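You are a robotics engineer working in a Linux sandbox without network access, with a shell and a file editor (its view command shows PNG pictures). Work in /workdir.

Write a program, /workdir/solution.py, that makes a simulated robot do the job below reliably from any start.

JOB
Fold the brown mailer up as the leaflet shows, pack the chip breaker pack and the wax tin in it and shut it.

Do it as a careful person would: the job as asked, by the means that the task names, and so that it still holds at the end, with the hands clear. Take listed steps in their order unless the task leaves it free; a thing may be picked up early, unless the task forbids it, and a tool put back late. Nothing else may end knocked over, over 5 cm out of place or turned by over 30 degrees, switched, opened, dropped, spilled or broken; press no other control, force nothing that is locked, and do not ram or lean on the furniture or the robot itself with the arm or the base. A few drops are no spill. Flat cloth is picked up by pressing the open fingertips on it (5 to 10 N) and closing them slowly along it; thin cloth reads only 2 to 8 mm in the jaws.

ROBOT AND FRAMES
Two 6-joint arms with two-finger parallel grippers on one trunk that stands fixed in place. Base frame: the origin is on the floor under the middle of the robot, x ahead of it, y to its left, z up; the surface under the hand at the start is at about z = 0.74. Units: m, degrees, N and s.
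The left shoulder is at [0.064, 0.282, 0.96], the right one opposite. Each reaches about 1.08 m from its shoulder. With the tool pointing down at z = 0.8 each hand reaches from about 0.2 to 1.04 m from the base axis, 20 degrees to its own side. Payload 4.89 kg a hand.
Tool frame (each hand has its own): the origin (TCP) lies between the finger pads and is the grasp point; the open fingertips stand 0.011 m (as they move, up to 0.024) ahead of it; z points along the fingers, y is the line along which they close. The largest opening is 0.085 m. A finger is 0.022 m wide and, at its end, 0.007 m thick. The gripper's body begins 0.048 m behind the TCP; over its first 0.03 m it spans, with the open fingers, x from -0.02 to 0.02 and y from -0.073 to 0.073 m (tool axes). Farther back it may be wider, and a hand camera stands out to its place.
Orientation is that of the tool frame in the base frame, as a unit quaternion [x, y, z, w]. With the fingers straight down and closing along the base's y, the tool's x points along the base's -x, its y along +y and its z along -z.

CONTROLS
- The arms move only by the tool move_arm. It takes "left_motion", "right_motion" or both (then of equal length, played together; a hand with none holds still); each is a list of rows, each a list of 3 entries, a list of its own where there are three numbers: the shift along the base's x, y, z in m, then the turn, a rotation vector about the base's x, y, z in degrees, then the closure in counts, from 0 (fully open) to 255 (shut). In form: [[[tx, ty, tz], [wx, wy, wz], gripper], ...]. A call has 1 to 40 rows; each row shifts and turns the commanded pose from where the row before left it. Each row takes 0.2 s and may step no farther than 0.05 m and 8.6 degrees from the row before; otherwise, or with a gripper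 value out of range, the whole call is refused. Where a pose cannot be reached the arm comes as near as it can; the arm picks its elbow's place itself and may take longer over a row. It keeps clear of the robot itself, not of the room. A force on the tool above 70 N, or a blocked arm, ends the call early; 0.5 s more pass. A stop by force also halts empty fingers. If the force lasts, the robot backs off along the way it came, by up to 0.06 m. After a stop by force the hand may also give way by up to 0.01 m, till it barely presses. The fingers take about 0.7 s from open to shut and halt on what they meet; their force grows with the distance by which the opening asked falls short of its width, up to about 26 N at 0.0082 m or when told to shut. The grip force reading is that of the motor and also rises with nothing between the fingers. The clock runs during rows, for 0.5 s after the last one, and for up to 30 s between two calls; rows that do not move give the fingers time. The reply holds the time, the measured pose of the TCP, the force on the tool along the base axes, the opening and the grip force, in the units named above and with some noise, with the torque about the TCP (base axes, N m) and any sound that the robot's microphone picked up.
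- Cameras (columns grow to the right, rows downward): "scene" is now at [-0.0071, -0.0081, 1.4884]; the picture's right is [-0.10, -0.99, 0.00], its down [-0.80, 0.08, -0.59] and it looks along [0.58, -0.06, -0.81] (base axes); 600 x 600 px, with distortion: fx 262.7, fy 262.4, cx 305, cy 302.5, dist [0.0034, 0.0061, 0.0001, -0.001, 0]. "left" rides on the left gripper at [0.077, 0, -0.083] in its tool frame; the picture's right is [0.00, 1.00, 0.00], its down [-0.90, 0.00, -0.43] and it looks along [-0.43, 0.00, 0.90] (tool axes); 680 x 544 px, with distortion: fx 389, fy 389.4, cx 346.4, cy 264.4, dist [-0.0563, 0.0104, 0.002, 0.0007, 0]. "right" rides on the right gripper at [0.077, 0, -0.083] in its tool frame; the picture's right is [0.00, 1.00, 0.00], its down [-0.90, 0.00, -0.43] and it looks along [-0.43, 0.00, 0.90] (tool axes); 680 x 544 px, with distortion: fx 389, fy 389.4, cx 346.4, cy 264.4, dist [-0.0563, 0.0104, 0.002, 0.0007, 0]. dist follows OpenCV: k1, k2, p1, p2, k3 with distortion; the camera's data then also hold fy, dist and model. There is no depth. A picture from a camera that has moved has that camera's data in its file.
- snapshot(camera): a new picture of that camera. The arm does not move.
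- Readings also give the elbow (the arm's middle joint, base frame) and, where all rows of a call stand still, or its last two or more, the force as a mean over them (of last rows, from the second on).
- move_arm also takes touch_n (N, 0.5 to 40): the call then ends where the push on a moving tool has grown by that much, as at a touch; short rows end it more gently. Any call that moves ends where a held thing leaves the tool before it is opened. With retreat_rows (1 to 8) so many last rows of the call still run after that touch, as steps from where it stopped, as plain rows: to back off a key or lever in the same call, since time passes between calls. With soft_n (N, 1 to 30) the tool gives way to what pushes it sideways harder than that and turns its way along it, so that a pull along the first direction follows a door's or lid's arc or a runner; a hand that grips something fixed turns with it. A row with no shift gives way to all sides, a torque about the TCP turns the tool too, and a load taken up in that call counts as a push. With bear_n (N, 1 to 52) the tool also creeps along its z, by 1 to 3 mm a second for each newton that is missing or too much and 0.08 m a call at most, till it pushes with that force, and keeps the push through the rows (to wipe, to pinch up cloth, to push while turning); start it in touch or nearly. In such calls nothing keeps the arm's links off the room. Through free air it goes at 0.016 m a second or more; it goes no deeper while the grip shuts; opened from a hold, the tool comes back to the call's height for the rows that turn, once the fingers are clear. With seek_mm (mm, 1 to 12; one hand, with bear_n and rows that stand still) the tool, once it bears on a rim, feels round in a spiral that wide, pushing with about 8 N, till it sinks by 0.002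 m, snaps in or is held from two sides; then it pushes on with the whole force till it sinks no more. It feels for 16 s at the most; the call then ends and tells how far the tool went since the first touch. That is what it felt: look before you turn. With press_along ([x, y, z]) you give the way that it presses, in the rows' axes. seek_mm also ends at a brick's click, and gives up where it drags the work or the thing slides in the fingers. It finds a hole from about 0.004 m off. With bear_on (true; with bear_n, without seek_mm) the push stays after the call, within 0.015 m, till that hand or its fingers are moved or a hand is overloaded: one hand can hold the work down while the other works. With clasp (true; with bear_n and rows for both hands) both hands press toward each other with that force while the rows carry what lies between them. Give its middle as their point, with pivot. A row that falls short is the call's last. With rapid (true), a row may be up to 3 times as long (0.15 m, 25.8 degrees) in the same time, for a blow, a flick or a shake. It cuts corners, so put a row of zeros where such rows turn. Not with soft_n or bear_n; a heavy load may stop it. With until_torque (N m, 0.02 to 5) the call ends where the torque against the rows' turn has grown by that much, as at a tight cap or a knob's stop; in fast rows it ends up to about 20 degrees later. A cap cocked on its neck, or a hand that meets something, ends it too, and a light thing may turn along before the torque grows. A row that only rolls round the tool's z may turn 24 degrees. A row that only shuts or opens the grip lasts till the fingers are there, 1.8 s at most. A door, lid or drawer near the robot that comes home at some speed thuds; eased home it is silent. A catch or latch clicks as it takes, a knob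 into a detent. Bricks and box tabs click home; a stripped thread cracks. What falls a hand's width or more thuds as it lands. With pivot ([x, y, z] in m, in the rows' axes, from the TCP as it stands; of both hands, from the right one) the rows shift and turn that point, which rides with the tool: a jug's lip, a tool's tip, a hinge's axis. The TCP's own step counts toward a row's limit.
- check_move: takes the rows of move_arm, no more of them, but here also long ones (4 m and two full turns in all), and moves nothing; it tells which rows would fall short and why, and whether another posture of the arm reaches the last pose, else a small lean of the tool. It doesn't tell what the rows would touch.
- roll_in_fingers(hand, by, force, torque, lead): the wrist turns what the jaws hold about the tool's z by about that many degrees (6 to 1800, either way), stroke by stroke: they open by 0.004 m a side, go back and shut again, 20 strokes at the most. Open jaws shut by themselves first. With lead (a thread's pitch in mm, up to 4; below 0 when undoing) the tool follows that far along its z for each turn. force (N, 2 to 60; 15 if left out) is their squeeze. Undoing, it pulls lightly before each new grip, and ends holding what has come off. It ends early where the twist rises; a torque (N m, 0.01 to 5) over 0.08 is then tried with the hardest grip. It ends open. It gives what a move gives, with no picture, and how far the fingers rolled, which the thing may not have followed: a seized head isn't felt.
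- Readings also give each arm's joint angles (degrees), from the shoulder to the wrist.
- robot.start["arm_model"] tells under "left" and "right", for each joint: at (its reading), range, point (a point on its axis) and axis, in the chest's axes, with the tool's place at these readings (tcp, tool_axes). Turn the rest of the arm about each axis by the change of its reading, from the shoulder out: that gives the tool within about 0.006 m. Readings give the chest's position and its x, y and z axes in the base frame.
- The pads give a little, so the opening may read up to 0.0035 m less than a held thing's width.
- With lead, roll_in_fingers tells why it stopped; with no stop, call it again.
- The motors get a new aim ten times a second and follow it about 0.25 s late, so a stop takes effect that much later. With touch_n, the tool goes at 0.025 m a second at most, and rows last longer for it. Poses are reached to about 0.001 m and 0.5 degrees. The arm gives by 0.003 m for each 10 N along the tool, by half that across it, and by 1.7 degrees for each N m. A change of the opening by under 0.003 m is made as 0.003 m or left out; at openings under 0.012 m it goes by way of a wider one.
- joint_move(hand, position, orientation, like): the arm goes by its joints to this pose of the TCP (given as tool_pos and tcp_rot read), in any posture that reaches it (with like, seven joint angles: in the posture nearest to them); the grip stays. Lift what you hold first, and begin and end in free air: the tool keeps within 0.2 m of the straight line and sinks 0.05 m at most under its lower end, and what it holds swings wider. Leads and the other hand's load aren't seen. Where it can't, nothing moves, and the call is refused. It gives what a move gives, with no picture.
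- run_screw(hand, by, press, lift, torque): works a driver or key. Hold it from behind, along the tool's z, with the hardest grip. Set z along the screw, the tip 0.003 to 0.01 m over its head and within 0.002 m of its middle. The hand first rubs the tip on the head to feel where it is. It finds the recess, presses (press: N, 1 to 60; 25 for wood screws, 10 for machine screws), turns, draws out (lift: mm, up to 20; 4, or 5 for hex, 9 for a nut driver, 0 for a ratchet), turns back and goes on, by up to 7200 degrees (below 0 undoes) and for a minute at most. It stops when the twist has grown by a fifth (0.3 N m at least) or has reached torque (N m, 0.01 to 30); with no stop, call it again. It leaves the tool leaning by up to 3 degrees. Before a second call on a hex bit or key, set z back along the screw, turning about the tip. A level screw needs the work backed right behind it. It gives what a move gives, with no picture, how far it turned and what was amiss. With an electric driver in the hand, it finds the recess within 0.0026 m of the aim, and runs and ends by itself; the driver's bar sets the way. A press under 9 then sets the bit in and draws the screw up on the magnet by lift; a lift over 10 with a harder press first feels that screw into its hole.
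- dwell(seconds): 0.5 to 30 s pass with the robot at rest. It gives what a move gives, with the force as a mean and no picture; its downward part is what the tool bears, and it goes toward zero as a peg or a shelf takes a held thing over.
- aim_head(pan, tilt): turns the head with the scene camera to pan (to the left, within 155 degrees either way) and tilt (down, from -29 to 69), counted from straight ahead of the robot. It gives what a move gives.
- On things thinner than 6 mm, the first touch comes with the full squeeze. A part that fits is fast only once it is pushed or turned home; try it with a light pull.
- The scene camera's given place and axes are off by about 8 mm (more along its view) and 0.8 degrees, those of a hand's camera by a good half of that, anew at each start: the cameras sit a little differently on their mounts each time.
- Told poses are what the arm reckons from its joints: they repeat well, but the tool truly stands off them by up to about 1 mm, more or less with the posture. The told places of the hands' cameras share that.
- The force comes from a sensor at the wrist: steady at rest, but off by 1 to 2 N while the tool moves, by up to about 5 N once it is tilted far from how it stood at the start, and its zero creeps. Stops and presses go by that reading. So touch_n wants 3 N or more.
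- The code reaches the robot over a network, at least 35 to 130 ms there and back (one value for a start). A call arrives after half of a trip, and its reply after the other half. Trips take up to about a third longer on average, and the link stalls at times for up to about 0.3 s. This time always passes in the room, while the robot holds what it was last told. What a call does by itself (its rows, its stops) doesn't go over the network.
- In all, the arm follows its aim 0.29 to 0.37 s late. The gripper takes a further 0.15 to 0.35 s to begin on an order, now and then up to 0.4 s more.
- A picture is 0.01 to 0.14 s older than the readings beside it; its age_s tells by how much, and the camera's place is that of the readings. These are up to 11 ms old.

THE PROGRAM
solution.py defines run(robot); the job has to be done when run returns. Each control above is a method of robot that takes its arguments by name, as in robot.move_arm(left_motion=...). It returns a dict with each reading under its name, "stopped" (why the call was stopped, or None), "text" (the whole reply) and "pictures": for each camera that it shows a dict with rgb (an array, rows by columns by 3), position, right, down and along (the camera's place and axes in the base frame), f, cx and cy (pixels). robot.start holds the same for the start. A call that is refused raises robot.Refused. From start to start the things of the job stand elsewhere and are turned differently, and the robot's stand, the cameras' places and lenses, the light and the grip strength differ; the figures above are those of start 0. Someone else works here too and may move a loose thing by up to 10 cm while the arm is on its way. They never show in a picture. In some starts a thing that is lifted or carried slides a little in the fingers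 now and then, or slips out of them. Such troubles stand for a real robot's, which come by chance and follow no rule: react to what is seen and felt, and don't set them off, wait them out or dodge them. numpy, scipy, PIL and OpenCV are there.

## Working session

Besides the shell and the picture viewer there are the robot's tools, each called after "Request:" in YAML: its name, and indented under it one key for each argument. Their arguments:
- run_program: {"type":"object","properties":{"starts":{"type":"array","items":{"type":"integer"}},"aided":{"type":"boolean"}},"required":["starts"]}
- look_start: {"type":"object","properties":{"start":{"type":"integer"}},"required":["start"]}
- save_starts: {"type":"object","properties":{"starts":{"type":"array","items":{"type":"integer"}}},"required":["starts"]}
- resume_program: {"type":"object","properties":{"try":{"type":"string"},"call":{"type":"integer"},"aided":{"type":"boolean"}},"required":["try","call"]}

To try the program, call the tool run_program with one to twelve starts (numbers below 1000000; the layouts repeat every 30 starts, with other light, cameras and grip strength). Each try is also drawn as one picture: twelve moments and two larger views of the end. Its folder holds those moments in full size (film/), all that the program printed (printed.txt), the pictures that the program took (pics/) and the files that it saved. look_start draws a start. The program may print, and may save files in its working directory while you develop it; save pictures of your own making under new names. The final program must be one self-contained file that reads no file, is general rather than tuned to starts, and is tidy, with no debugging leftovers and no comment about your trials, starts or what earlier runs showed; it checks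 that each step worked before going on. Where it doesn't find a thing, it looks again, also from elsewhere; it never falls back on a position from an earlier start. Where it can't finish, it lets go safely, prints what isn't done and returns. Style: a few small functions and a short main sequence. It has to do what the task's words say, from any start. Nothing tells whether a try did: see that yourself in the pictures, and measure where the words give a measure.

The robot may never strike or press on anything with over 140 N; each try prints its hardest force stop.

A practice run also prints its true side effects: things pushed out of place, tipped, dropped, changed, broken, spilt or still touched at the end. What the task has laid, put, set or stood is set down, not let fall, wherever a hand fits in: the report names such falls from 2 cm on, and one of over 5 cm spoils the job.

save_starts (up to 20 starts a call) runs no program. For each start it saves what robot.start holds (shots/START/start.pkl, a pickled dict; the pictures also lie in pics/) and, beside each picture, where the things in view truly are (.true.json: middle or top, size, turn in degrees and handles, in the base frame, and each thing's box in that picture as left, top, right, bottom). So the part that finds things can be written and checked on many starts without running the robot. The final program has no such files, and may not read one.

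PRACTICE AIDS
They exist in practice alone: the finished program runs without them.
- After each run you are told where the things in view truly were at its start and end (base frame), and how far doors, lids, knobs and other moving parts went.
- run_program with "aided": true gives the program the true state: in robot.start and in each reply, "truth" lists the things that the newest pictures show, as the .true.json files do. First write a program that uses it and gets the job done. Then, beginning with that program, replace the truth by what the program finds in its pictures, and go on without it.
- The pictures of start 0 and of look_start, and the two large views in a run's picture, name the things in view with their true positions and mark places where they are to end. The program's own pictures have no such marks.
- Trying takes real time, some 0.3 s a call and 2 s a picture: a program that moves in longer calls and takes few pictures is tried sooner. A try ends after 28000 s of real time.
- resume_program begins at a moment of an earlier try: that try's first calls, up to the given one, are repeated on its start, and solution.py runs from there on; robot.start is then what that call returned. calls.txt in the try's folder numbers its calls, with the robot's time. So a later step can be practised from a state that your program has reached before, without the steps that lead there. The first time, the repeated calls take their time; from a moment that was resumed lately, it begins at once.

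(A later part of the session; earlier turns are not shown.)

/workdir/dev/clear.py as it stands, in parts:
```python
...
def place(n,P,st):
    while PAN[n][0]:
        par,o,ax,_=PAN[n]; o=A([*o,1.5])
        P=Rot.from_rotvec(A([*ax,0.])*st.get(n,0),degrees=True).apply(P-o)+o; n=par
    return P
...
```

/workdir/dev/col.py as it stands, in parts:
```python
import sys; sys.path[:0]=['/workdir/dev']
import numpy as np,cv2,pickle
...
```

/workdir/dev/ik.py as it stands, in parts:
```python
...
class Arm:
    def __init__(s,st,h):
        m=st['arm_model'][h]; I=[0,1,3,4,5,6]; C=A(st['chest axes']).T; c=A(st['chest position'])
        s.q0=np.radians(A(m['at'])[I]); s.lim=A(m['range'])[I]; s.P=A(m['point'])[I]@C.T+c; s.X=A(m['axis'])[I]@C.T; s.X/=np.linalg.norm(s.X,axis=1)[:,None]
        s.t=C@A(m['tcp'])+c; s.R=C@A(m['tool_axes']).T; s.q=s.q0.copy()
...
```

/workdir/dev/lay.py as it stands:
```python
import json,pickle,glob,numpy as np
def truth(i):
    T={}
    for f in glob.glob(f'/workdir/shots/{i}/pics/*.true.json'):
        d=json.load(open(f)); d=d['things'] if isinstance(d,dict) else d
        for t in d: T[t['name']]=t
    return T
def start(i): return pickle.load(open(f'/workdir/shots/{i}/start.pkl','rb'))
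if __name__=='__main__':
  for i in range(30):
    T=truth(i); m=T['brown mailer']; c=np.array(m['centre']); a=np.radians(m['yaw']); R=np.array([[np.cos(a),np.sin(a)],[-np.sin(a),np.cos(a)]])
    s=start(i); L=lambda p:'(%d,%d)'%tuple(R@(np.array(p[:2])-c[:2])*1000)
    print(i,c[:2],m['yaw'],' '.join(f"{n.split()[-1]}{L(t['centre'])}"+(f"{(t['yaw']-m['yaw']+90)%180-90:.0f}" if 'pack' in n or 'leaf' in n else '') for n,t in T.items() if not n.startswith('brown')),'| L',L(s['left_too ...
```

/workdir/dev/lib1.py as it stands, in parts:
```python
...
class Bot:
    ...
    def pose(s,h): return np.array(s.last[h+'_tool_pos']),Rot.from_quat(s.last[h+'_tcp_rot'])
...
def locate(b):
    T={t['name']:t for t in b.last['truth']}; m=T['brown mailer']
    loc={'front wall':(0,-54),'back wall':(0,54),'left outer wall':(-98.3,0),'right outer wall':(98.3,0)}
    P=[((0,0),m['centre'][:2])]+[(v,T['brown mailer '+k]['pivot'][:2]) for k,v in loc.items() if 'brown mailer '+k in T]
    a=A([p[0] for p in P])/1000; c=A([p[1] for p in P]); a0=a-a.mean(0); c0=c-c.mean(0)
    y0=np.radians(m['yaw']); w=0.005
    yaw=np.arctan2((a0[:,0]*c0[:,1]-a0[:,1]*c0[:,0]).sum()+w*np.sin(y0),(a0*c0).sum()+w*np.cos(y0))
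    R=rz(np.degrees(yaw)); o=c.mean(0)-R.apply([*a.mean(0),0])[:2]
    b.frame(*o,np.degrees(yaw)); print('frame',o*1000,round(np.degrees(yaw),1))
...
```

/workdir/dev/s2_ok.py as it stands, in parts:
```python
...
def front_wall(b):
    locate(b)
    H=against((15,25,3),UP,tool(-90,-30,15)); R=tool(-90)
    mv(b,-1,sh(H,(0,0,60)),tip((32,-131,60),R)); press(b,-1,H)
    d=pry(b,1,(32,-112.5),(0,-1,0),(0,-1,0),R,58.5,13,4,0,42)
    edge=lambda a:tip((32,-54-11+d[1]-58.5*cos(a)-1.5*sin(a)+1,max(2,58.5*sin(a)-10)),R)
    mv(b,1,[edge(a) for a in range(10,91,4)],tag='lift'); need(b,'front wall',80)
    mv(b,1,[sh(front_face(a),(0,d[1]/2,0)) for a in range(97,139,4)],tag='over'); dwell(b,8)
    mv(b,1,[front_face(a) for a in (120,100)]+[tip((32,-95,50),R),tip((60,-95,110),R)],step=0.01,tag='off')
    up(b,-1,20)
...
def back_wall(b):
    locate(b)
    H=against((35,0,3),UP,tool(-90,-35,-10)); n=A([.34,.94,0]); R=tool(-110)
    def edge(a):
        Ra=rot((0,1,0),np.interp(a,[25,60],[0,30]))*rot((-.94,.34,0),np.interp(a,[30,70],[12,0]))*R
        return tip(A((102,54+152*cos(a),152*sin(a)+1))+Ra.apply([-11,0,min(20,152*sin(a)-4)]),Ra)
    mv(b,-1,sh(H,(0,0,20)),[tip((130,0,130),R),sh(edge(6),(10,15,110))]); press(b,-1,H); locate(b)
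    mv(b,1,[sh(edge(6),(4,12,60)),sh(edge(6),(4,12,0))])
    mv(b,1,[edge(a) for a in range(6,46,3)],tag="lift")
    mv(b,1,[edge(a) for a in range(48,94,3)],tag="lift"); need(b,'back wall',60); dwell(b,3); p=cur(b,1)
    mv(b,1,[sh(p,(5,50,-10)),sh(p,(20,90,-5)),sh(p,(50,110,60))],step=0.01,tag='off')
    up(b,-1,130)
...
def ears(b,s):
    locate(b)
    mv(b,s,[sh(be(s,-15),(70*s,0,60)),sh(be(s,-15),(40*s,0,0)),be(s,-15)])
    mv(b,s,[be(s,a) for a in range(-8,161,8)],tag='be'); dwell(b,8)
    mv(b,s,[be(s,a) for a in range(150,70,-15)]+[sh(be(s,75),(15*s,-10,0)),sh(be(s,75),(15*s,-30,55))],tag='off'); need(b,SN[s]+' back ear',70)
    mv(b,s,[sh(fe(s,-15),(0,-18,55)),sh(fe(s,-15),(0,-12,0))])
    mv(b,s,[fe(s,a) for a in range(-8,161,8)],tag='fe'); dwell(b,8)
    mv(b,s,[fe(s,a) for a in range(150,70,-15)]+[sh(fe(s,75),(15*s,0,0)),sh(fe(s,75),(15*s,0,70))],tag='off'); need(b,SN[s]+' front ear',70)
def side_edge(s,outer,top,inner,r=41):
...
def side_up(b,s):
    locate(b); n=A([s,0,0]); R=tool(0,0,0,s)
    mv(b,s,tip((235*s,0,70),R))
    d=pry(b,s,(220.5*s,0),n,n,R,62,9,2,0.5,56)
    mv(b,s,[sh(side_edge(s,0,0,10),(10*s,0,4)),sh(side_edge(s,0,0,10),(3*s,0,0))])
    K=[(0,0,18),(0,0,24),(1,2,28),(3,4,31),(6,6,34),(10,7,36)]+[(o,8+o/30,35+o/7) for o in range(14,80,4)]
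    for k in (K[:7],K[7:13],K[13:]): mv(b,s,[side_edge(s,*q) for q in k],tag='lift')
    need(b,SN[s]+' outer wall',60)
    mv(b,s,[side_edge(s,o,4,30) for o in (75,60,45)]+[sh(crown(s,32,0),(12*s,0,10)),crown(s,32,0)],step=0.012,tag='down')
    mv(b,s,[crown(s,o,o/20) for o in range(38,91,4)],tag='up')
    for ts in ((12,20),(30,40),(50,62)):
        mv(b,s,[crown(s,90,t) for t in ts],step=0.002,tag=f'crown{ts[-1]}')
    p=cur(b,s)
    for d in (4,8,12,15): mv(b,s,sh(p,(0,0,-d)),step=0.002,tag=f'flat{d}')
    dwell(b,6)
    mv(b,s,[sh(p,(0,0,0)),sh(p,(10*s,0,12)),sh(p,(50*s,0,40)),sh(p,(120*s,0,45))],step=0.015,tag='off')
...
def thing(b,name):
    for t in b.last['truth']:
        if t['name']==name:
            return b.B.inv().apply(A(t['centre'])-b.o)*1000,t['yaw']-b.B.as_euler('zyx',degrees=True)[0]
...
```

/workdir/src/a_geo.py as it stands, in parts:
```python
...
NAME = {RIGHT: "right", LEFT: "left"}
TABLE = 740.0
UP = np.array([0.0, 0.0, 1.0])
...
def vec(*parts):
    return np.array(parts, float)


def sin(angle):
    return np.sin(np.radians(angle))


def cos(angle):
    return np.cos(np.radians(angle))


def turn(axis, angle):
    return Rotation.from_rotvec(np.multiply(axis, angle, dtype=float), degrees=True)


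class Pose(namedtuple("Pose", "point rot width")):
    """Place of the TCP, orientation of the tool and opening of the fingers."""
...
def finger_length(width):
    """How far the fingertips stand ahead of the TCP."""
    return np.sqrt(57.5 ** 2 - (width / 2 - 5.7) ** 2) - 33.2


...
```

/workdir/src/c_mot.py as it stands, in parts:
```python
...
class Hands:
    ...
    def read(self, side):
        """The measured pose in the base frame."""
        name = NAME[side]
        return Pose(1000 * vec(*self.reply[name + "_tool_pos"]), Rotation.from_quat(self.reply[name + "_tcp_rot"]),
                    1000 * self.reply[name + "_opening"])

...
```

View /workdir/v/a.png

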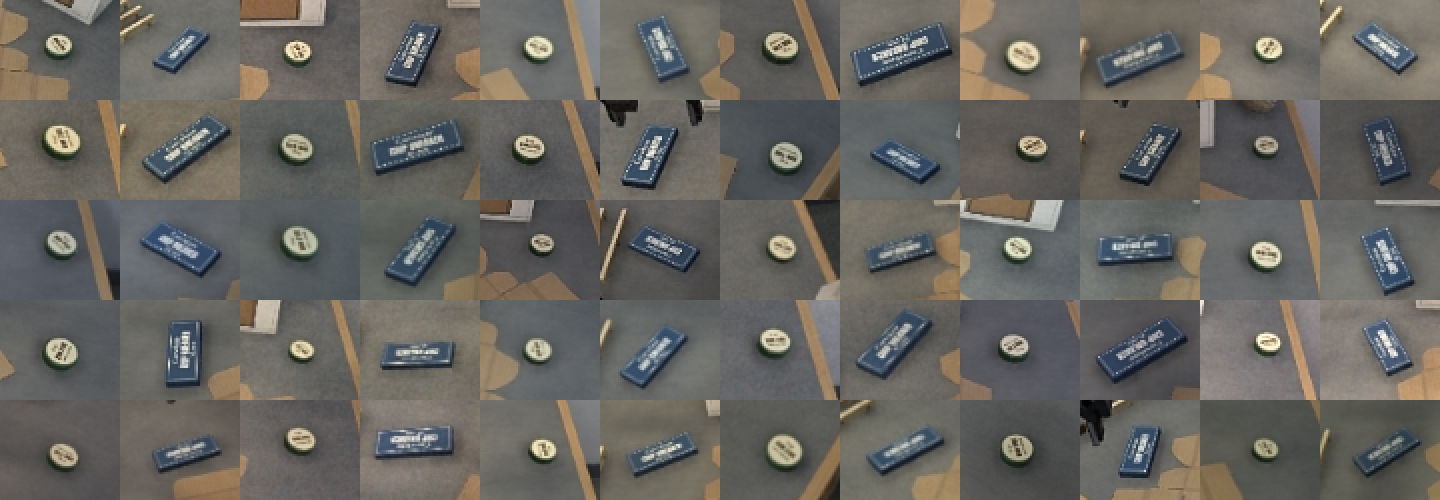

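```bash
cd /workdir && cat > src/b_vis.py <<'E'

# ---------------------------------------------------------------- the things, as hinged convex prisms

def both_halves(outline):
    return outline + [(-u, v) for u, v in reversed(outline)]


def mailer_panels():
    """For each panel of the flat blank: its parent, a point on its crease, the crease's axis, its outlines."""
    panels = {
        "floor": (None, (0, 0), (0, 0), [both_halves([(98.3, -54), (98.3, 54)])]),
        "front wall": ("floor", (0, -54), (-1, 0), [both_halves([(95, -54), (95, -112.5)])]),
        "back wall": ("floor", (0, 54), (1, 0), [both_halves([(95, 54), (95, 113)])]),
        "lid": ("back wall", (0, 113), (1, 0), [both_halves([(87, 113), (87, 217.6)])]),
        "tuck": ("lid", (0, 217.6), (1, 0), [both_halves([(82, 217.6), (82, 255), (77, 265), (67, 270)])]),
    }
    ear = [(95, 56), (142, 56), (145, 59), (145, 95), (120, 109), (95, 110.5)]
    wing = [(87, 115), (100, 118), (112, 126), (125, 141), (136.5, 158), (136.5, 193), (87, 211)]
    inner = [(164.1, -51), (220.5, -48), (220.5, 48), (164.1, 51)]
    tab = [(218, 18), (223, 18), (223, 38), (218, 38)]
    for side, name in NAME.items():
        for part, parent, crease, outlines in (
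                ("front ear", "front wall", 95, [[(u, -v) for u, v in ear]]),
                ("back ear", "back wall", 95, [ear]),
                ("wing", "lid", 87, [wing]),
                ("outer wall", "floor", 98.3, [[(98.3, -54), (157.4, -55), (157.4, 55), (98.3, 54)]]),
                ("wall top", name + " outer wall", 157.4, [[(157.4, -51), (164.1, -51), (164.1, 51), (157.4, 51)]]),
                ("inner wall", name + " wall top", 164.1, [inner, tab, [(u, -v) for u, v in tab]])):
            panels[f"{name} {part}"] = (parent, (crease * side, 0), (0, -side),
                                        [[(u * side, v) for u, v in outline] for outline in outlines])
    return panels


class Thing:
    """A model of a thing. `state` holds its place (x, y, z, yaw) and the angle of each crease."""

    def __init__(self, name, panels, height, colour):
        self.name, self.height, self.colour = name, height, colour
        self.state = {"x": 0.0, "y": 0.0, "z": TABLE, "yaw": 0.0}
        self.panels, self.prisms = {}, []
        for panel, (parent, point, axis, outlines) in panels.items():
            flat = vec(*[(u, v, z) for outline in outlines for z in (0, height) for u, v in outline])
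            self.panels[panel] = (parent, vec(*point, height / 2), np.radians(vec(*axis, 0)), flat)
            for outline in outlines:
                first = self.prisms[-1][-1] + 1 if self.prisms else 0
                self.prisms.append(np.arange(first, first + 2 * len(outline)))
            if parent:
                self.state[panel] = 0.0

    def frame(self):
        return vec(self.state["x"], self.state["y"], self.state["z"]), turn(UP, self.state["yaw"])

    def corners(self, **changes):
        """All corners in the base frame, with these changes to the state."""
        state = {**self.state, **changes}
        placed = {None: (cv2.Rodrigues(UP * np.radians(state["yaw"]))[0], vec(state["x"], state["y"], state["z"]))}
        points = []
        for panel, (parent, point, axis, flat) in self.panels.items():
            rot, shift = placed[parent]
            folded = rot @ cv2.Rodrigues(axis * state.get(panel, 0))[0]
            placed[panel] = folded, shift + (rot - folded) @ point
            points.append(flat @ folded.T + placed[panel][1])
        return np.vstack(points)


def solid(name, outline, height, colour):
    return Thing(name, {"body": (None, (0, 0), (0, 0), [outline])}, height, colour)


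def ramp(value, low, high):
    return np.clip((value - low) / (high - low), 0, 1)


def warmth(rgb):
    return (rgb[..., 0] - rgb[..., 2]) / (rgb[..., 0] + rgb[..., 2] + 0.15)


def brown(rgb):
    return ramp(warmth(rgb), 0.04, 0.17)


def navy(rgb):
    blue = ramp(-warmth(rgb), 0.1, 0.25) * ramp(-rgb[..., 0], -1.1, -0.8)
    return cv2.morphologyEx(blue, cv2.MORPH_CLOSE, np.ones((5, 5)))


def green(rgb):
    return ramp((rgb[..., 1] - np.maximum(rgb[..., 0], rgb[..., 2])) / (rgb[..., 1] + 0.3), 0.04, 0.14)


def green_rimmed(rgb):
    """A green rim and the pale label next to it."""
    rim = green(rgb)
    label = ramp(rgb[..., 1], 1.25, 1.55) * ramp(-warmth(rgb), -0.2, -0.15) * cv2.dilate(rim, np.ones((31, 31)))
    return cv2.morphologyEx(np.maximum(rim, label), cv2.MORPH_CLOSE, np.ones((5, 5)))


# ---------------------------------------------------------------- pictures

class View:
    """A picture, undistorted and scaled so that the grey of the table is about (1, 1, 1)."""

    def __init__(self, picture, mount, grippers):
        self.mount = mount
        self.place = 1000 * vec(*picture["position"])
        self.axes = vec(picture["right"], picture["down"], picture["along"])
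        self.focal, self.centre = vec(picture["f"], picture["fy"]), vec(picture["cx"], picture["cy"])
        lens = vec((self.focal[0], 0, self.centre[0]), (0, self.focal[1], self.centre[1]), (0, 0, 1))
        rgb = cv2.undistort(np.float32(picture["rgb"]), lens, vec(*picture["dist"]))
        self.size = rgb.shape[:2]
        hulls = [hull for hull in grippers if ((hull - self.place) @ self.axes[2]).min() > 3]
        self.open = (rgb.sum(2) > 0) & (paint(self.size, map(self.project, hulls)) == 0)
        self.open = cv2.erode(np.uint8(self.open), np.ones((5, 5)), borderValue=0)
        grey = rgb[self.open > 0][::7]
        grey = grey[grey.sum(1) > np.percentile(grey.sum(1), 30)]
        grey = grey[warmth(grey) < np.percentile(warmth(grey), 25) + 0.1]
        self.rgb = cv2.GaussianBlur(rgb, (0, 0), 0.8) / np.float32(np.median(grey, axis=0))
        self.maps = {}

    def share(self, thing):
        """For each pixel, how much it has the colour of the thing (0 to 1)."""
        if thing.name not in self.maps:
            self.maps[thing.name] = np.float32(thing.colour(self.rgb))
        return self.maps[thing.name]

    def project(self, points, nudge=0):
        """Pixels of points in the base frame. The mount's error is a shift and a turn in the camera's axes."""
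        mount = self.mount + nudge
        seen = (points - self.place) @ self.axes.T @ cv2.Rodrigues(np.radians(mount[3:]))[0] + mount[:3]
        return seen[..., :2] / np.maximum(seen[..., 2:], 3) * self.focal + self.centre

    def from_above(self, image, low, shape, cell, height):
        """The image on a level grid: columns run along x and rows along y, from the corner `low`."""
        rows, columns = np.indices(shape)
        points = np.dstack([low[0] + cell * columns, low[1] + cell * rows, np.full(shape, height)])
        return sample(image, self.project(points))


def sample(image, pixels):
    return cv2.remap(image, np.float32(pixels), None, cv2.INTER_LINEAR)


def paint(size, point_sets):
    """A mask of the convex hulls of these sets of pixels."""
    mask = np.zeros(size, np.uint8)
    for points in point_sets:
        cv2.fillConvexPoly(mask, cv2.convexHull(np.int32(np.clip(points, -8000, 8000) * 8)), 1, shift=3)
    return mask


def gripper_hulls(pose):
    """Convex hulls round the fingers, the linkage, the body and the camera of a hand."""
    end, half = finger_length(pose.width), pose.width / 2
    parts = (((-12, 12, half + 14, end + 1), (-12, 12, half + 15, end - 45)),
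             ((-20, 20, half + 28, end - 36), (-20, 20, 76, -80)),
             ((-58, 42, 76, -75), (-62, 62, 62, -330)),
             ((38, 102, 20, -80), (38, 102, 20, -128)))
    return [pose.point + pose.rot.apply([(x, y * sign, z) for x0, x1, y, z in part for x in (x0, x1) for sign in NAME])
            for part in parts]


# ---------------------------------------------------------------- finding things in pictures

def search(thing, view, centre, reach, yaws):
    """Put the thing where its outline matches its colour best, within `reach` of `centre`; gives the match."""
    cell, level = 4.0, thing.state["z"] + thing.height
    outlines = []
    for yaw in yaws:
        rays = thing.corners(x=centre[0], y=centre[1], yaw=yaw) - view.place
        outlines.append((view.place[:2] + rays[:, :2] * (level - view.place[2]) / rays[:, 2:] - centre) / cell)
    half = int(np.abs(outlines).max()) + 6
    edge = half + int(reach / cell)
    share = view.from_above(view.share(thing), centre - edge * cell, (2 * edge + 1,) * 2, cell, level)
    found = []
    for yaw, outline in zip(yaws, outlines):
        inside = paint((2 * half + 1,) * 2, [outline[prism] + half for prism in thing.prisms])
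        rim = cv2.dilate(inside, np.ones((9, 9))) - inside
        match = cv2.matchTemplate(share, np.float32(inside / inside.sum() - rim / rim.sum()), cv2.TM_CCORR)
        _, best, _, where = cv2.minMaxLoc(match)
        found.append((best, yaw, *(centre + (vec(*where) + half - edge) * cell)))
    best, thing.state["yaw"], thing.state["x"], thing.state["y"] = max(found)
    return best


def overlap(thing, views, **changes):
    """How well the thing's outline covers its colour and nothing else, in pixels."""
    corners, total = thing.corners(**changes), 0
    for view in views:
        pixels = view.project(corners)
        mask = paint(view.size, [pixels[prism] for prism in thing.prisms]) & view.open
        total += (2 * cv2.mean(view.share(thing), mask)[0] - 1) * cv2.countNonZero(mask)
    return total


def scan(thing, views, ranges):
    """Try all combinations of these crease angles, and keep the best if it beats the present ones clearly."""
    tries = [dict(zip(ranges, angles)) for angles in itertools.product(*ranges.values())]
    scores = [overlap(thing, views, **changes) for changes in tries]
    if max(scores) > overlap(thing, views) + 100:
        thing.state.update(tries[int(np.argmax(scores))])


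def outline_points(thing, view, pixels):
    """Points on the visible outline: weights of the corners that give them, and their outward normals."""
    weights, normals, unit = [], [], np.eye(len(pixels))
    for prism in thing.prisms:
        hull = prism[cv2.convexHull(np.float32(pixels[prism]), returnPoints=False)[:, 0]]
        for a, b in zip(hull, np.roll(hull, -1)):
            along = pixels[b] - pixels[a]
            length = np.hypot(*along)
            if 3 < length < 2000:
                count = int(length / 6) + 1
                part = (np.arange(count)[:, None] + 0.5) / count
                weights.append(unit[a] * (1 - part) + unit[b] * part)
                normals += [vec(along[1], -along[0]) / length] * count
    weights, normals = np.vstack(weights), np.array(normals)
    beside = (weights @ pixels)[:, None] + normals[:, None] * vec(2, 5)[:, None]
    free = np.float32(view.open & ~paint(view.size, [pixels[prism] for prism in thing.prisms]))
    seen = sample(free, beside).min(1) > 0.5
    return weights[seen], normals[seen]


def edge_offsets(thing, view, points, normals, reach):
    """How far along its normal from each point the thing's colour ends; NaN where no such edge is near."""
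    offsets = np.arange(-reach - 4, reach + 5)
    lines = points[:, None] + normals[:, None] * offsets[:, None]
    drop = cv2.filter2D(sample(view.share(thing), lines), -1, vec((1, 2, 2, 0, -2, -2, -1)) / 5)
    drop *= cv2.erode(sample(view.open, lines), np.ones((1, 7)))
    best = (drop - 0.3 * np.abs(offsets) / reach)[:, 4:-4].argmax(1) + 4
    before, top, after = (drop[np.arange(len(best)), best + k] for k in (-1, 0, 1))
    exact = offsets[best] + np.clip((after - before) / (2 * np.maximum(2 * top - before - after, 1e-3)), -1, 1)
    return np.where(top > 0.4, exact, np.nan)


def fit(thing, views, play, mounts=(), reaches=(24, 16, 10, 6, 4, 3, 3)):
    """Fit the outline to the pictures; gives the share of it that then lies on an edge.

    `play` tells how far each entry of the state is likely to be off. `mounts` lists (mount, play) of the
    cameras whose mounting errors are to be fitted, too.
    """
    spread = np.concatenate([list(play.values())] + [spread for _, spread in mounts])
    moved, agreeing = np.zeros(len(spread)), 0
    for reach in reaches:
        corners = thing.corners()
        varied = [thing.corners(**{key: thing.state[key] + 0.1}) for key in play]
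        slopes, errors = [], []
        for view in views:
            pixels = view.project(corners)
            weights, normals = outline_points(thing, view, pixels)
            if not len(weights):
                continue
            changed = [view.project(points) for points in varied]
            changed += [view.project(corners, 0.1 * nudge * (mount is view.mount))
                        for mount, _ in mounts for nudge in np.eye(6)]
            slopes.append(np.array([(weights @ (other - pixels) * normals).sum(1) for other in changed]).T / 0.1)
            errors.append(edge_offsets(thing, view, weights @ pixels, normals, reach))
        if not errors:
            return 0
        slopes, errors = np.vstack(slopes), np.concatenate(errors)
        agreeing = np.mean(np.abs(errors) < 2)
        slopes, errors = slopes[~np.isnan(errors)], errors[~np.isnan(errors)]
        change = np.zeros(len(spread))
        for _ in range(4):
            trust = 1 / (1 + ((errors - slopes @ change) / (reach / 4)) ** 2) / (reach / 2) ** 2
            change = np.linalg.solve(slopes.T * trust @ slopes + np.diag(spread ** -2.0),
                                     slopes.T * trust @ errors - moved / spread ** 2)
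        moved += change
        for key, by in zip(play, change):
            thing.state[key] += by
        for (mount, _), by in zip(mounts, change[len(play):].reshape(-1, 6)):
            mount += by
    return agreeing

E
cat > dev/vt.py <<'E'
import sys,time,pickle; sys.path[:0]=['/workdir/dev']
for f in ('a_geo','b_vis'): exec(open(f'/workdir/src/{f}.py').read())
from lay import truth,start
np.set_printoptions(precision=2,suppress=True,linewidth=200)
def new_things():
    return (Thing("mailer",mailer_panels(),3,brown),solid("pack",both_halves([(67.5,-27.5),(67.5,27.5)]),16,navy),solid("tin",[(27*cos(a),27*sin(a)) for a in range(0,360,20)],17,green_rimmed))
def hand_poses(r): return [Pose(1000*vec(*r[n+'_tool_pos']),Rotation.from_quat(r[n+'_tcp_rot']),1000*r[n+'_opening']) for n in NAME.values()]
def draw(thing,view,sc=1):
    im=np.uint8(np.clip(view.rgb*110,0,255)); im[view.open==0,2]=120; im=cv2.resize(im,None,fx=sc,fy=sc,interpolation=cv2.INTER_CUBIC)
    px=view.project(thing.corners()); w,n=outline_points(thing,view,px)
    if len(w):
        e=edge_offsets(thing,view,w@px,n,3)
        for p,x in zip(w@px,e): cv2.circle(im,tuple(np.int32((p+.5)*sc)),1,(0,255,0) if abs(x)<1 else (255,255,0) if abs(x)<2 else (255,0,0),-1)
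    return im
def true_pose(T):
    "flat blank pose from many panel centres/pivots"
    T={t['name']:t for t in T} if isinstance(T,list) else T; m=T['brown mailer']
    loc={'front wall':(0,-54),'back wall':(0,54),'left outer wall':(-98.3,0),'right outer wall':(98.3,0)}
    for k,q in (('wall top',157.4),('inner wall',164.1)):
        for s,n in NAME.items():
            if abs(T.get(f'brown mailer {n} outer wall',{}).get('now',9))<1: loc[f'{n} {k}']=(q*s,0)
    P=[((0,0),m['centre'][:2])]+[(v,T['brown mailer '+k]['pivot'][:2]) for k,v in loc.items() if 'brown mailer '+k in T]
    a=np.array([p[0] for p in P])/1000; c=np.array([p[1] for p in P]); a0=a-a.mean(0); c0=c-c.mean(0); y0=np.radians(m['yaw']); w=0.002
    yaw=np.degrees(np.arctan2((a0[:,0]*c0[:,1]-a0[:,1]*c0[:,0]).sum()+w*np.sin(y0),(a0*c0).sum()+w*np.cos(y0)))
    return vec(*(c.mean(0)-turn(UP,yaw).apply([*a.mean(0),0])[:2])*1000,yaw)
def xyz(t): return vec(t.state['x'],t.state['y'],t.state['yaw'])
E
cat > dev/v1.py <<'E'
exec(open('/workdir/dev/vt.py').read())
for i in range(30):
    s=start(i); T=truth(i); t0=time.time(); M,P,C=new_things(); mount=np.zeros(6)
    v=View(s['pictures']['scene'],mount,sum(map(gripper_hulls,hand_poses(s)),[])); c=vec(550,0)
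    a=search(M,v,c,450,np.arange(-180,180,6)); ag=fit(M,[v],dict(x=20,y=20,yaw=5),reaches=(6,4,3,3))
    p=search(P,v,c,600,np.arange(0,180,10)); q=search(C,v,c,600,[0])
    tp=T['chip breaker pack']; tc=T['wax tin']; e=xyz(P)-vec(*np.array(tp['centre'][:2])*1000,tp['yaw']); e[2]=(e[2]+90)%180-90
    print(i,'%.2f %.2f'%(a,ag),(xyz(M)-true_pose(T)).round(1),'pack %.2f'%p,e.round(),'tin %.2f'%q,(xyz(C)[:2]-np.array(tc['centre'][:2])*1000).round(),'%.1fs'%(time.time()-t0))
E
python3 dev/v1.py
```

```text
0 0.70 0.81 [ 8.7  0.4 -0.4] pack 0.77 [-828.  164.   34.] tin 0.12 [1. 6.] 0.4s
1 0.78 0.73 [-11.3  14.4  -0.4] pack 0.69 [-586.  148.    3.] tin 0.24 [-13.   8.] 0.3s
2 0.74 0.86 [ 7.8  3.6 -0.6] pack 0.73 [-508.   56.  -36.] tin 0.20 [3. 7.] 0.3s
3 0.88 0.99 [ 0.7 -1.1  0.5] pack 0.65 [-492.   49.   46.] tin 0.27 [1. 6.] 0.3s
4 0.67 0.76 [-15.5  -1.8   0.5] pack 0.71 [-425.   14.   61.] tin 0.01 [-16.  -1.] 0.4s
5 0.32 0.34 [  7.1 -12.6  -1.5] pack 0.27 [-494. -781.  -41.] tin 0.11 [  5. -10.] 0.3s
6 0.86 0.99 [12.5 -3.8  0.4] pack 0.73 [-480.  -82.   43.] tin 0.14 [12.  0.] 0.4s
7 0.80 0.99 [ 3.   7.1 -0.2] pack 0.68 [-377.   25.   54.] tin 0.13 [-1. 12.] 0.4s
8 0.69 0.87 [-2.8 14.3  1.1] pack 0.67 [-645.   42.    1.] tin 0.66 [-4. 22.] 0.3s
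9 0.73 0.92 [-18.6  -7.5   0.2] pack 0.77 [-838.  194.  -46.] tin 0.07 [-22.   2.] 0.4s
10 0.72 0.79 [  1.1 -18.4   0.7] pack 0.72 [-710.   28.   -4.] tin 0.13 [ -6. -14.] 0.3s
11 0.72 0.61 [ 11.2 -10.9   0.4] pack 0.70 [-438.   83.  -29.] tin 0.09 [ 4. -6.] 0.2s
12 0.69 0.82 [ 8.9 -0.7  0.5] pack 0.71 [-458.    8.  -62.] tin 0.20 [11.  6.] 0.2s
13 0.73 0.92 [ 8.2 -0.4  0.2] pack 0.50 [-449.   -2.   24.] tin 0.10 [2. 5.] 0.2s
14 0.65 0.63 [15.1 -6.9 -0.2] pack 0.61 [-470.    7.  -74.] tin 0.04 [9. 3.] 0.2s
15 0.45 0.56 [-3.7 -4.4  1. ] pack 0.61 [-522.  111.   67.] tin 0.00 [-394. -244.] 0.3s
16 0.64 0.70 [-4.   8.  -0.1] pack 0.57 [-460.  102.   79.] tin 0.31 [-2.  9.] 0.3s
17 0.57 0.80 [-11.8  -8.    0.5] pack 0.56 [-428.   13.  -30.] tin 0.09 [-7.  1.] 0.2s
18 0.57 0.85 [-3.  -1.9 -0.9] pack 0.33 [ 578. -702.  -67.] tin 0.29 [-10.   1.] 0.3s
19 0.52 0.62 [-7.6 -4.2  0.5] pack 0.65 [-500.    2.   77.] tin 0.09 [-8.  4.] 0.3s
20 0.41 0.48 [-1.5  0.8  0.4] pack 0.53 [-413.  -27.   15.] tin 0.00 [-580. -377.] 0.2s
21 0.77 0.62 [12.5 12.  -0.1] pack 0.62 [-527.   25.   40.] tin 0.26 [17. 14.] 0.2s
22 0.80 0.90 [10.1  6.2  0.2] pack 0.64 [-579.  131.   33.] tin 0.28 [ 3. 18.] 0.2s
23 0.44 0.50 [ 17.5 -15.    0.2] pack 0.52 [-477.   43.  -21.] tin 0.05 [ 14. -10.] 0.2s
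24 0.75 0.80 [-4.  -6.8 -1. ] pack 0.55 [-512. -109.   58.] tin 0.05 [-16.   0.] 0.2s
25 0.60 0.49 [20.7 11.8  0. ] pack 0.69 [-484.   48.   69.] tin 0.08 [15.  5.] 0.2s
26 0.41 0.55 [ -7.5 -11.    0.6] pack 0.57 [-504.  -23.   62.] tin 0.13 [-3.  0.] 0.3s
27 0.65 0.70 [-2.7 -7.4 -0.8] pack 0.69 [-829. -467.   67.] tin 0.05 [-5.  3.] 0.4s
28 0.72 0.83 [ 1.2  4.2 -0.2] pack 0.79 [-783.  151.   -2.] tin 0.13 [-2. 12.] 0.4s
29 0.76 0.88 [-0.  -8.6 -0.1] pack 0.70 [-497.   85.   49.] tin 0.02 [-16.  -3.] 0.3s
```

```bash
cd /workdir && cat > dev/v2.py <<'E'
exec(open('/workdir/dev/vt.py').read())
rows=[]
for i in map(int,sys.argv[1:]):
    s=start(i); M,P,C=new_things(); v=View(s['pictures']['scene'],np.zeros(6),sum(map(gripper_hulls,hand_poses(s)),[]))
    a=np.uint8(np.clip(v.rgb*110,0,255)); a[v.open==0,2]=150; b=np.uint8(255*np.dstack([v.share(M),v.share(C),v.share(P)]))
    rows.append(np.vstack([a[100:500],b[100:500]]))
cv2.imwrite('v/a.png',np.hstack(rows)[...,::-1])
E
python3 dev/v2.py 5 15
```

```text
(no output)
```

View /workdir/v/a.png

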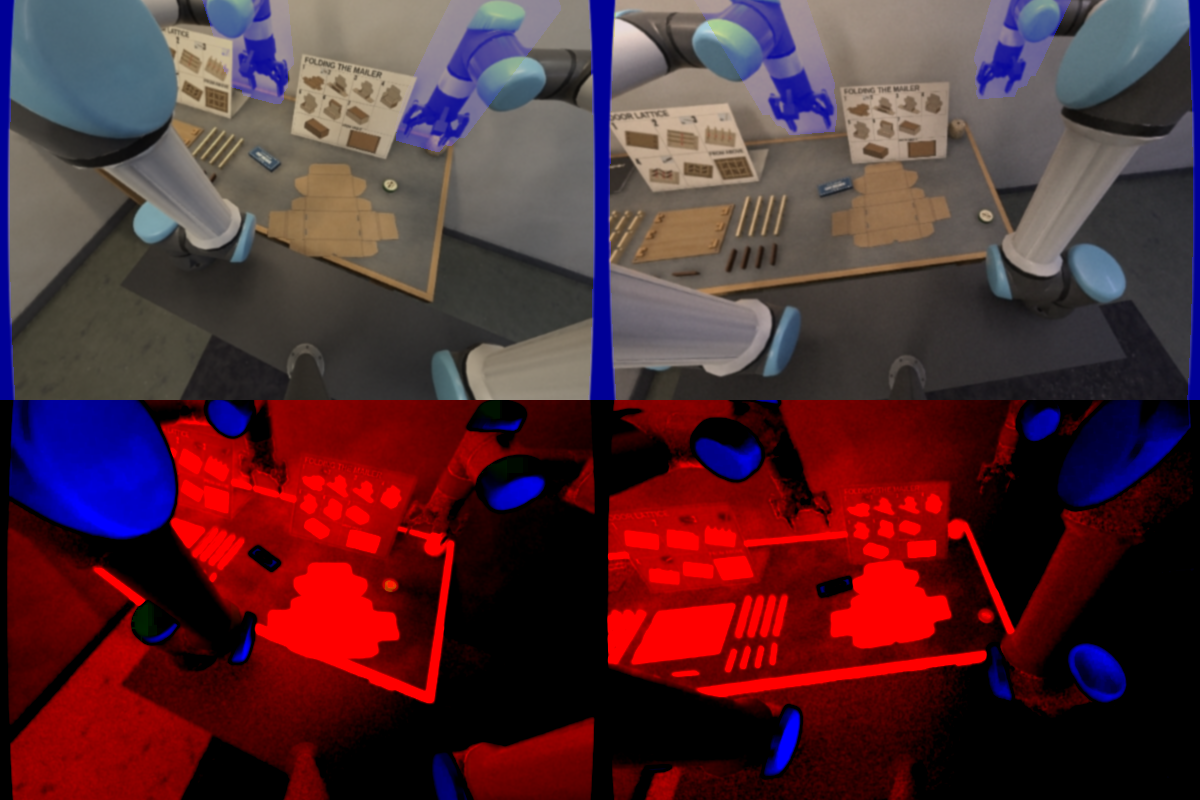

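```bash
cd /workdir && python3 - <<'E'
s=open('src/b_vis.py').read()
a=s.index('class View:'); b=s.index('    def share(self')
s=s[:a]+'''class View:
    """A picture, undistorted and scaled so that the grey of the table round `spot` is about (1, 1, 1)."""

    def __init__(self, picture, mount, arms, spot):
        self.mount = mount
        self.place = 1000 * vec(*picture["position"])
        self.axes = vec(picture["right"], picture["down"], picture["along"])
        self.focal, self.centre = vec(picture["f"], picture["fy"]), vec(picture["cx"], picture["cy"])
        lens = vec((self.focal[0], 0, self.centre[0]), (0, self.focal[1], self.centre[1]), (0, 0, 1))
        rgb = cv2.undistort(np.float32(picture["rgb"]), lens, vec(*picture["dist"]))
        rgb = cv2.GaussianBlur(rgb, (0, 0), 0.8)
        self.size = rgb.shape[:2]
        in_front = [hull for hull in arms if ((hull - self.place) @ self.axes[2]).min() > 3]
        self.open = np.uint8((rgb.sum(2) > 0) & (paint(self.size, map(self.project, in_front)) == 0))
        self.open = cv2.erode(self.open, np.ones((5, 5)), borderValue=0)
        around = self.from_above(rgb * self.open[..., None], spot[:2] - 260, (105, 105), 5, TABLE).reshape(-1, 3)
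        grey = around[(around.min(1) > 15) & (np.abs(warmth(around)) < 0.12)]
        if len(grey) < 100:
            grey = rgb[self.open > 0]
        self.rgb = rgb / np.float32(np.median(grey, axis=0))
        self.maps = {}

'''+s[b:]
a=s.index('def gripper_hulls'); b=s.index('# ---------------------------------------------------------------- finding')
s=s[:a]+'''def arm_hulls(pose, elbow, shoulder):
    """Convex hulls round the fingers, linkage, body and camera of a hand, and round its arm."""
    end, half = finger_length(pose.width), pose.width / 2
    parts = (((-12, 12, half + 14, end + 1), (-12, 12, half + 15, end - 45)),
             ((-20, 20, half + 28, end - 36), (-20, 20, 76, -80)),
             ((-58, 42, 76, -75), (-62, 62, 62, -330)),
             ((38, 102, 20, -80), (38, 102, 20, -128)))
    hand = [pose.point + pose.rot.apply([(x, y * sign, z) for *xs, y, z in part for x in xs for sign in NAME])
            for part in parts]
    cube = vec(*itertools.product((-1, 1), repeat=3))
    return hand + [shoulder + cube * (110, 170, 90), elbow + cube * 90]


'''+s[b:]
s=s.replace("view.from_above(view.share(thing), centre","view.from_above(view.share(thing) * view.open, centre")
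open('src/b_vis.py','w').write(s)
s=open('dev/vt.py').read()
s+='''def hulls(r,st=None):
    st=st or r; out=[]
    for p,n in zip(hand_poses(r),NAME.values()): out+=arm_hulls(p,1000*vec(*r[n+'_elbow']),1000*(vec(*st['arm_model'][n]['point'][0])+st['chest position']))
    return out
'''
open('dev/vt.py','w').write(s)
for f in ('dev/v1.py','dev/v2.py'):
    s=open(f).read().replace("sum(map(gripper_hulls,hand_poses(s)),[]))","hulls(s),vec(550,0))"); open(f,'w').write(s)
s=open('dev/v1.py').read().replace("    p=search(P","    v=View(s['pictures']['scene'],mount,hulls(s),M.frame()[0]+M.frame()[1].apply([0,100,0])); p=search(P"); open('dev/v1.py','w').write(s)
E
python3 dev/v1.py; python3 dev/v2.py 5 15
```

```text
0 0.79 0.82 [8.2 1.6 0. ] pack 0.48 [ 0. -4.  4.] tin 0.66 [9. 6.] 0.3s
1 0.85 0.92 [-9.5 12.2 -0.3] pack 0.53 [466. 324.  33.] tin 0.74 [-9.  8.] 0.3s
2 0.79 0.84 [ 7.5  3.7 -0.4] pack 0.30 [ 8. -4. -6.] tin 0.53 [7. 7.] 0.3s
3 0.89 0.99 [ 1.  -1.1  0.5] pack 0.56 [580. 297. -84.] tin 0.72 [5. 6.] 0.3s
4 0.85 0.95 [-12.7   1.1  -0. ] pack 0.28 [-17.  -2.   1.] tin 0.20 [-12.  -1.] 0.3s
5 0.73 0.81 [ 8.5 -5.7 -1.2] pack 0.32 [18. -9. -1.] tin 0.47 [  5. -10.] 0.4s
6 0.87 0.99 [12.5 -3.8  0.4] pack 0.44 [  4. -10.   3.] tin 0.70 [16.  0.] 0.3s
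7 0.88 1.00 [ 4.3  8.  -0.3] pack 0.34 [ 7.  5. -6.] tin 0.67 [ 3. 12.] 0.3s
8 0.79 0.88 [-3.  14.7  0.8] pack 0.48 [319. 314.  51.] tin 0.66 [ 4. 26.] 0.4s
9 0.81 0.93 [-17.6  -6.6   0.4] pack 0.50 [-30. -10.   4.] tin 0.52 [-14.  -2.] 0.4s
10 0.73 0.79 [  0.6 -18.1   0.7] pack 0.42 [-10. -20.  -4.] tin 0.73 [  6. -18.] 0.4s
11 0.80 0.82 [  6.7 -11.4   0.2] pack 0.30 [  6. -13.   1.] tin 0.59 [ 12. -10.] 0.4s
12 0.70 0.82 [ 8.6 -0.6  0.5] pack 0.37 [ 6. -4. -2.] tin 0.66 [11.  2.] 0.4s
13 0.86 0.93 [8.4 0.1 0.6] pack 0.42 [ 7. -6.  4.] tin 0.66 [10.  5.] 0.4s
14 0.77 0.83 [10.6 -3.7  0.3] pack 0.38 [626. 227. -34.] tin 0.63 [13. -1.] 0.4s
15 0.85 1.00 [ 0.5 -0.4  0.7] pack 0.24 [-2. -5.  7.] tin 0.27 [6. 4.] 0.4s
16 0.86 0.99 [-0.2  8.7 -0.2] pack 0.31 [ 0. 10. -1.] tin 0.57 [-2.  9.] 0.4s
17 0.79 0.83 [-13.1  -6.9  -0.3] pack 0.33 [-16. -15.   0.] tin 0.54 [-11.  -3.] 0.4s
18 0.85 0.86 [-3.7 -1.5 -0.5] pack 0.54 [ 578. -710.  -57.] tin 0.63 [-6.  5.] 0.4s
19 0.83 0.99 [-6.4  1.7  0.5] pack 0.29 [-8. -2.  7.] tin 0.39 [-8.  4.] 0.3s
20 0.83 0.91 [-5.4  7.3  0.7] pack 0.35 [-13.   5.   5.] tin 0.26 [ 0. 11.] 0.4s
21 0.89 0.99 [15.2 10.   0.1] pack 0.44 [17.  9.  0.] tin 0.66 [21. 14.] 0.3s
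22 0.81 0.72 [11.1  9.5 -0.3] pack 0.37 [ 1. -1.  3.] tin 0.71 [ 7. 14.] 0.3s
23 0.74 0.82 [10.7 -9.7  0.4] pack 0.36 [ 11. -13.  -1.] tin 0.45 [ 14. -14.] 0.4s
24 0.79 0.86 [-4.2 -6.6 -1. ] pack 0.52 [ 476. -717.   -2.] tin 0.50 [-12.  -4.] 0.4s
25 0.68 0.71 [15.4  6.7  0.2] pack 0.33 [20. 12. -1.] tin 0.54 [19.  1.] 0.4s
26 0.85 1.00 [-3.1 -4.8  0.4] pack 0.33 [-8. -7.  2.] tin 0.53 [1. 0.] 0.4s
27 0.79 0.83 [-1.2 -5.2 -0.5] pack 0.36 [ -5. -11.  -3.] tin 0.65 [-5. -1.] 0.4s
28 0.74 0.83 [ 1.   4.4 -0.2] pack 0.51 [-3. -1. -2.] tin 0.52 [2. 8.] 0.4s
29 0.80 0.87 [-0.2 -8.7  0.1] pack 0.28 [ -5. -11.  -1.] tin 0.39 [ 0. -3.] 0.4s
```

View /workdir/v/a.png

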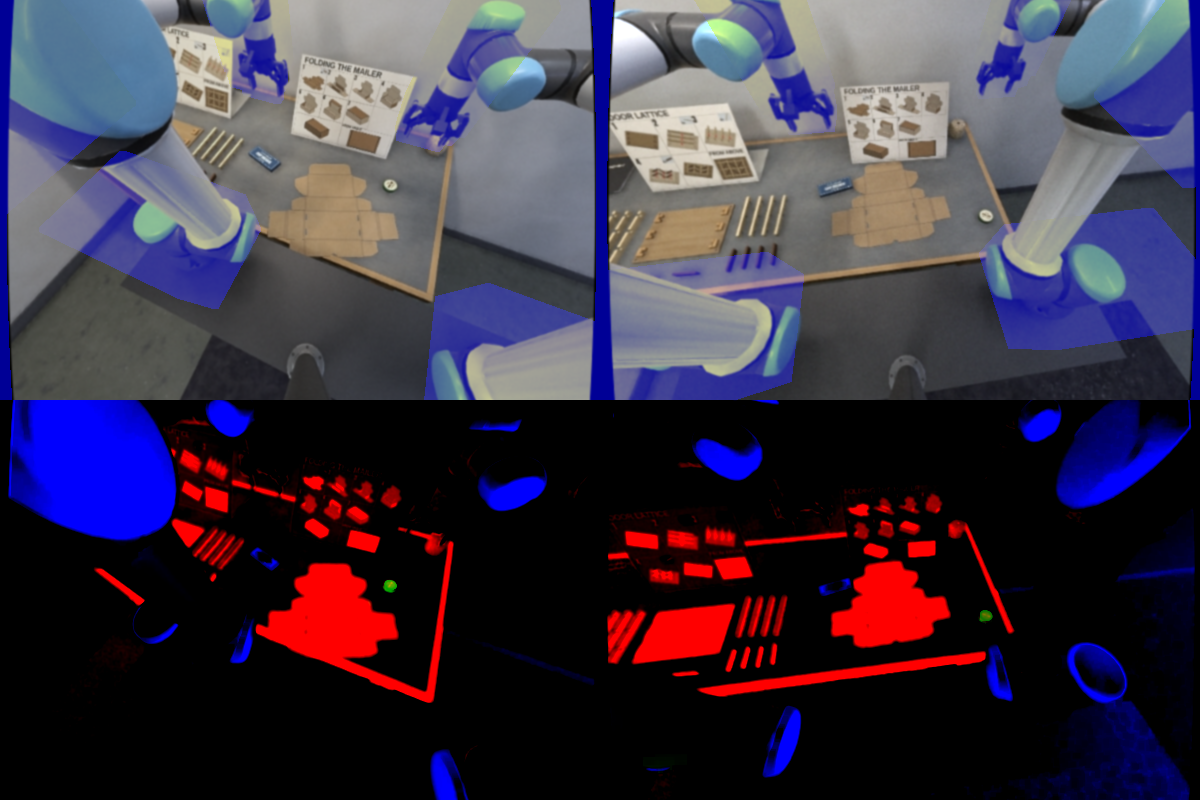

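```bash
cd /workdir && python3 - <<'E'
s=open('src/b_vis.py').read()
a=s.index('def navy'); b=s.index('# ---------------------------------------------------------------- pictures')
s=s[:a]+'''def navy(rgb):
    """Dark blue, and the white print on it."""
    plain = cv2.morphologyEx(rgb, cv2.MORPH_OPEN, np.ones((5, 5)))
    blue = ramp(-warmth(plain), 0.08, 0.18) * ramp(-plain[..., 2], -1.8, -1.5)
    return cv2.morphologyEx(blue, cv2.MORPH_CLOSE, np.ones((9, 9)))


def green_rimmed(rgb):
    """A green rim and the pale label next to it."""
    rim = ramp((rgb[..., 1] - np.maximum(rgb[..., 0], rgb[..., 2])) / (rgb[..., 1] + 0.3), 0.025, 0.08)
    label = ramp(rgb[..., 1], 1.2, 1.5) * ramp(-warmth(rgb), -0.18, -0.13) * cv2.dilate(rim, np.ones((31, 31)))
    return cv2.morphologyEx(np.maximum(rim, label), cv2.MORPH_CLOSE, np.ones((7, 7)))


'''+s[b:]
s=s.replace("elbow + cube * 90]","elbow + cube * 90,\n                   pose.point + pose.rot.apply((0, 0, -290) + cube * (150, 150, 90))]")
open('src/b_vis.py','w').write(s)
E
cat > dev/v1.py <<'E'
exec(open('/workdir/dev/vt.py').read())
for i in range(30):
    s=start(i); T=truth(i); t0=time.time(); M,P,C=new_things(); mount=np.zeros(6)
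    v=View(s['pictures']['scene'],mount,hulls(s),vec(550,0)); c=vec(550,0)
    a=search(M,v,c,450,np.arange(-180,180,6)); c=(M.frame()[0]+M.frame()[1].apply([0,100,0]))[:2]
    v=View(s['pictures']['scene'],mount,hulls(s),c); p=search(P,v,c,520,np.arange(0,180,10)); q=search(C,v,c,520,[0])
    tp=T['chip breaker pack']; tc=T['wax tin']; e=xyz(P)-vec(*np.array(tp['centre'][:2])*1000,tp['yaw']); e[2]=(e[2]+90)%180-90; f=(xyz(C)[:2]-np.array(tc['centre'][:2])*1000)
    for t in (P,C): v.open&=~paint(v.size,[v.project(t.corners())+d for d in ((-6,-6),(6,6),(-6,6),(6,-6),(0,0))])
    print(f"{i}: {a:.2f} P {p:.2f}/{search(P,v,c,520,np.arange(0,180,10)):.2f} {np.abs(e).max():.0f} T {q:.2f}/{search(C,v,c,520,[0]):.2f} {np.abs(f).max():.0f}",end=' | ' if i%3<2 else '\n')
E
python3 dev/v1.py
```

```text
0: 0.79 P 0.77/0.17 5 T 0.74/0.05 7 | 1: 0.85 P 0.65/0.09 8 T 0.82/0.08 9 | 2: 0.79 P 0.58/0.15 7 T 0.75/0.07 8
3: 0.89 P 0.66/0.11 8 T 0.80/0.00 3 | 4: 0.85 P 0.54/0.11 18 T 0.59/0.02 13 | 5: 0.73 P 0.66/0.30 13 T 0.76/0.01 9
6: 0.87 P 0.68/0.15 11 T 0.74/0.03 15 | 7: 0.88 P 0.63/0.16 5 T 0.78/0.00 11 | 8: 0.79 P 0.68/0.18 14 T 0.71/0.09 24
9: 0.81 P 0.77/0.17 31 T 0.66/0.03 11 | 10: 0.73 P 0.72/0.16 21 T 0.79/0.07 19 | 11: 0.80 P 0.61/0.22 15 T 0.81/0.14 12
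12: 0.70 P 0.68/0.13 5 T 0.77/0.00 10 | 13: 0.86 P 0.68/0.14 5 T 0.74/0.01 16 | 14: 0.77 P 0.72/0.08 7 T 0.80/0.24 12
15: 0.85 P 0.53/0.15 7 T 0.66/0.00 6 | 16: 0.86 P 0.60/0.14 8 T 0.71/0.13 11 | 17: 0.79 P 0.65/0.20 21 T 0.76/0.00 12
18: 0.85 P 0.77/0.27 11 T 0.73/0.00 8 | 19: 0.83 P 0.59/0.06 9 T 0.73/0.26 7 | 20: 0.83 P 0.65/0.11 7 T 0.71/0.02 10
21: 0.89 P 0.68/0.16 15 T 0.72/0.04 19 | 22: 0.81 P 0.59/0.17 6 T 0.79/0.01 13 | 23: 0.74 P 0.72/0.10 12 T 0.76/0.01 16
24: 0.79 P 0.62/0.08 15 T 0.71/0.00 13 | 25: 0.68 P 0.64/0.04 18 T 0.79/0.02 21 | 26: 0.85 P 0.61/0.16 9 T 0.71/0.01 2
27: 0.79 P 0.64/0.03 10 T 0.70/0.01 2 | 28: 0.74 P 0.81/0.05 4 T 0.63/0.01 10 | 29: 0.80 P 0.57/0.22 14 T 0.75/0.01 6
```

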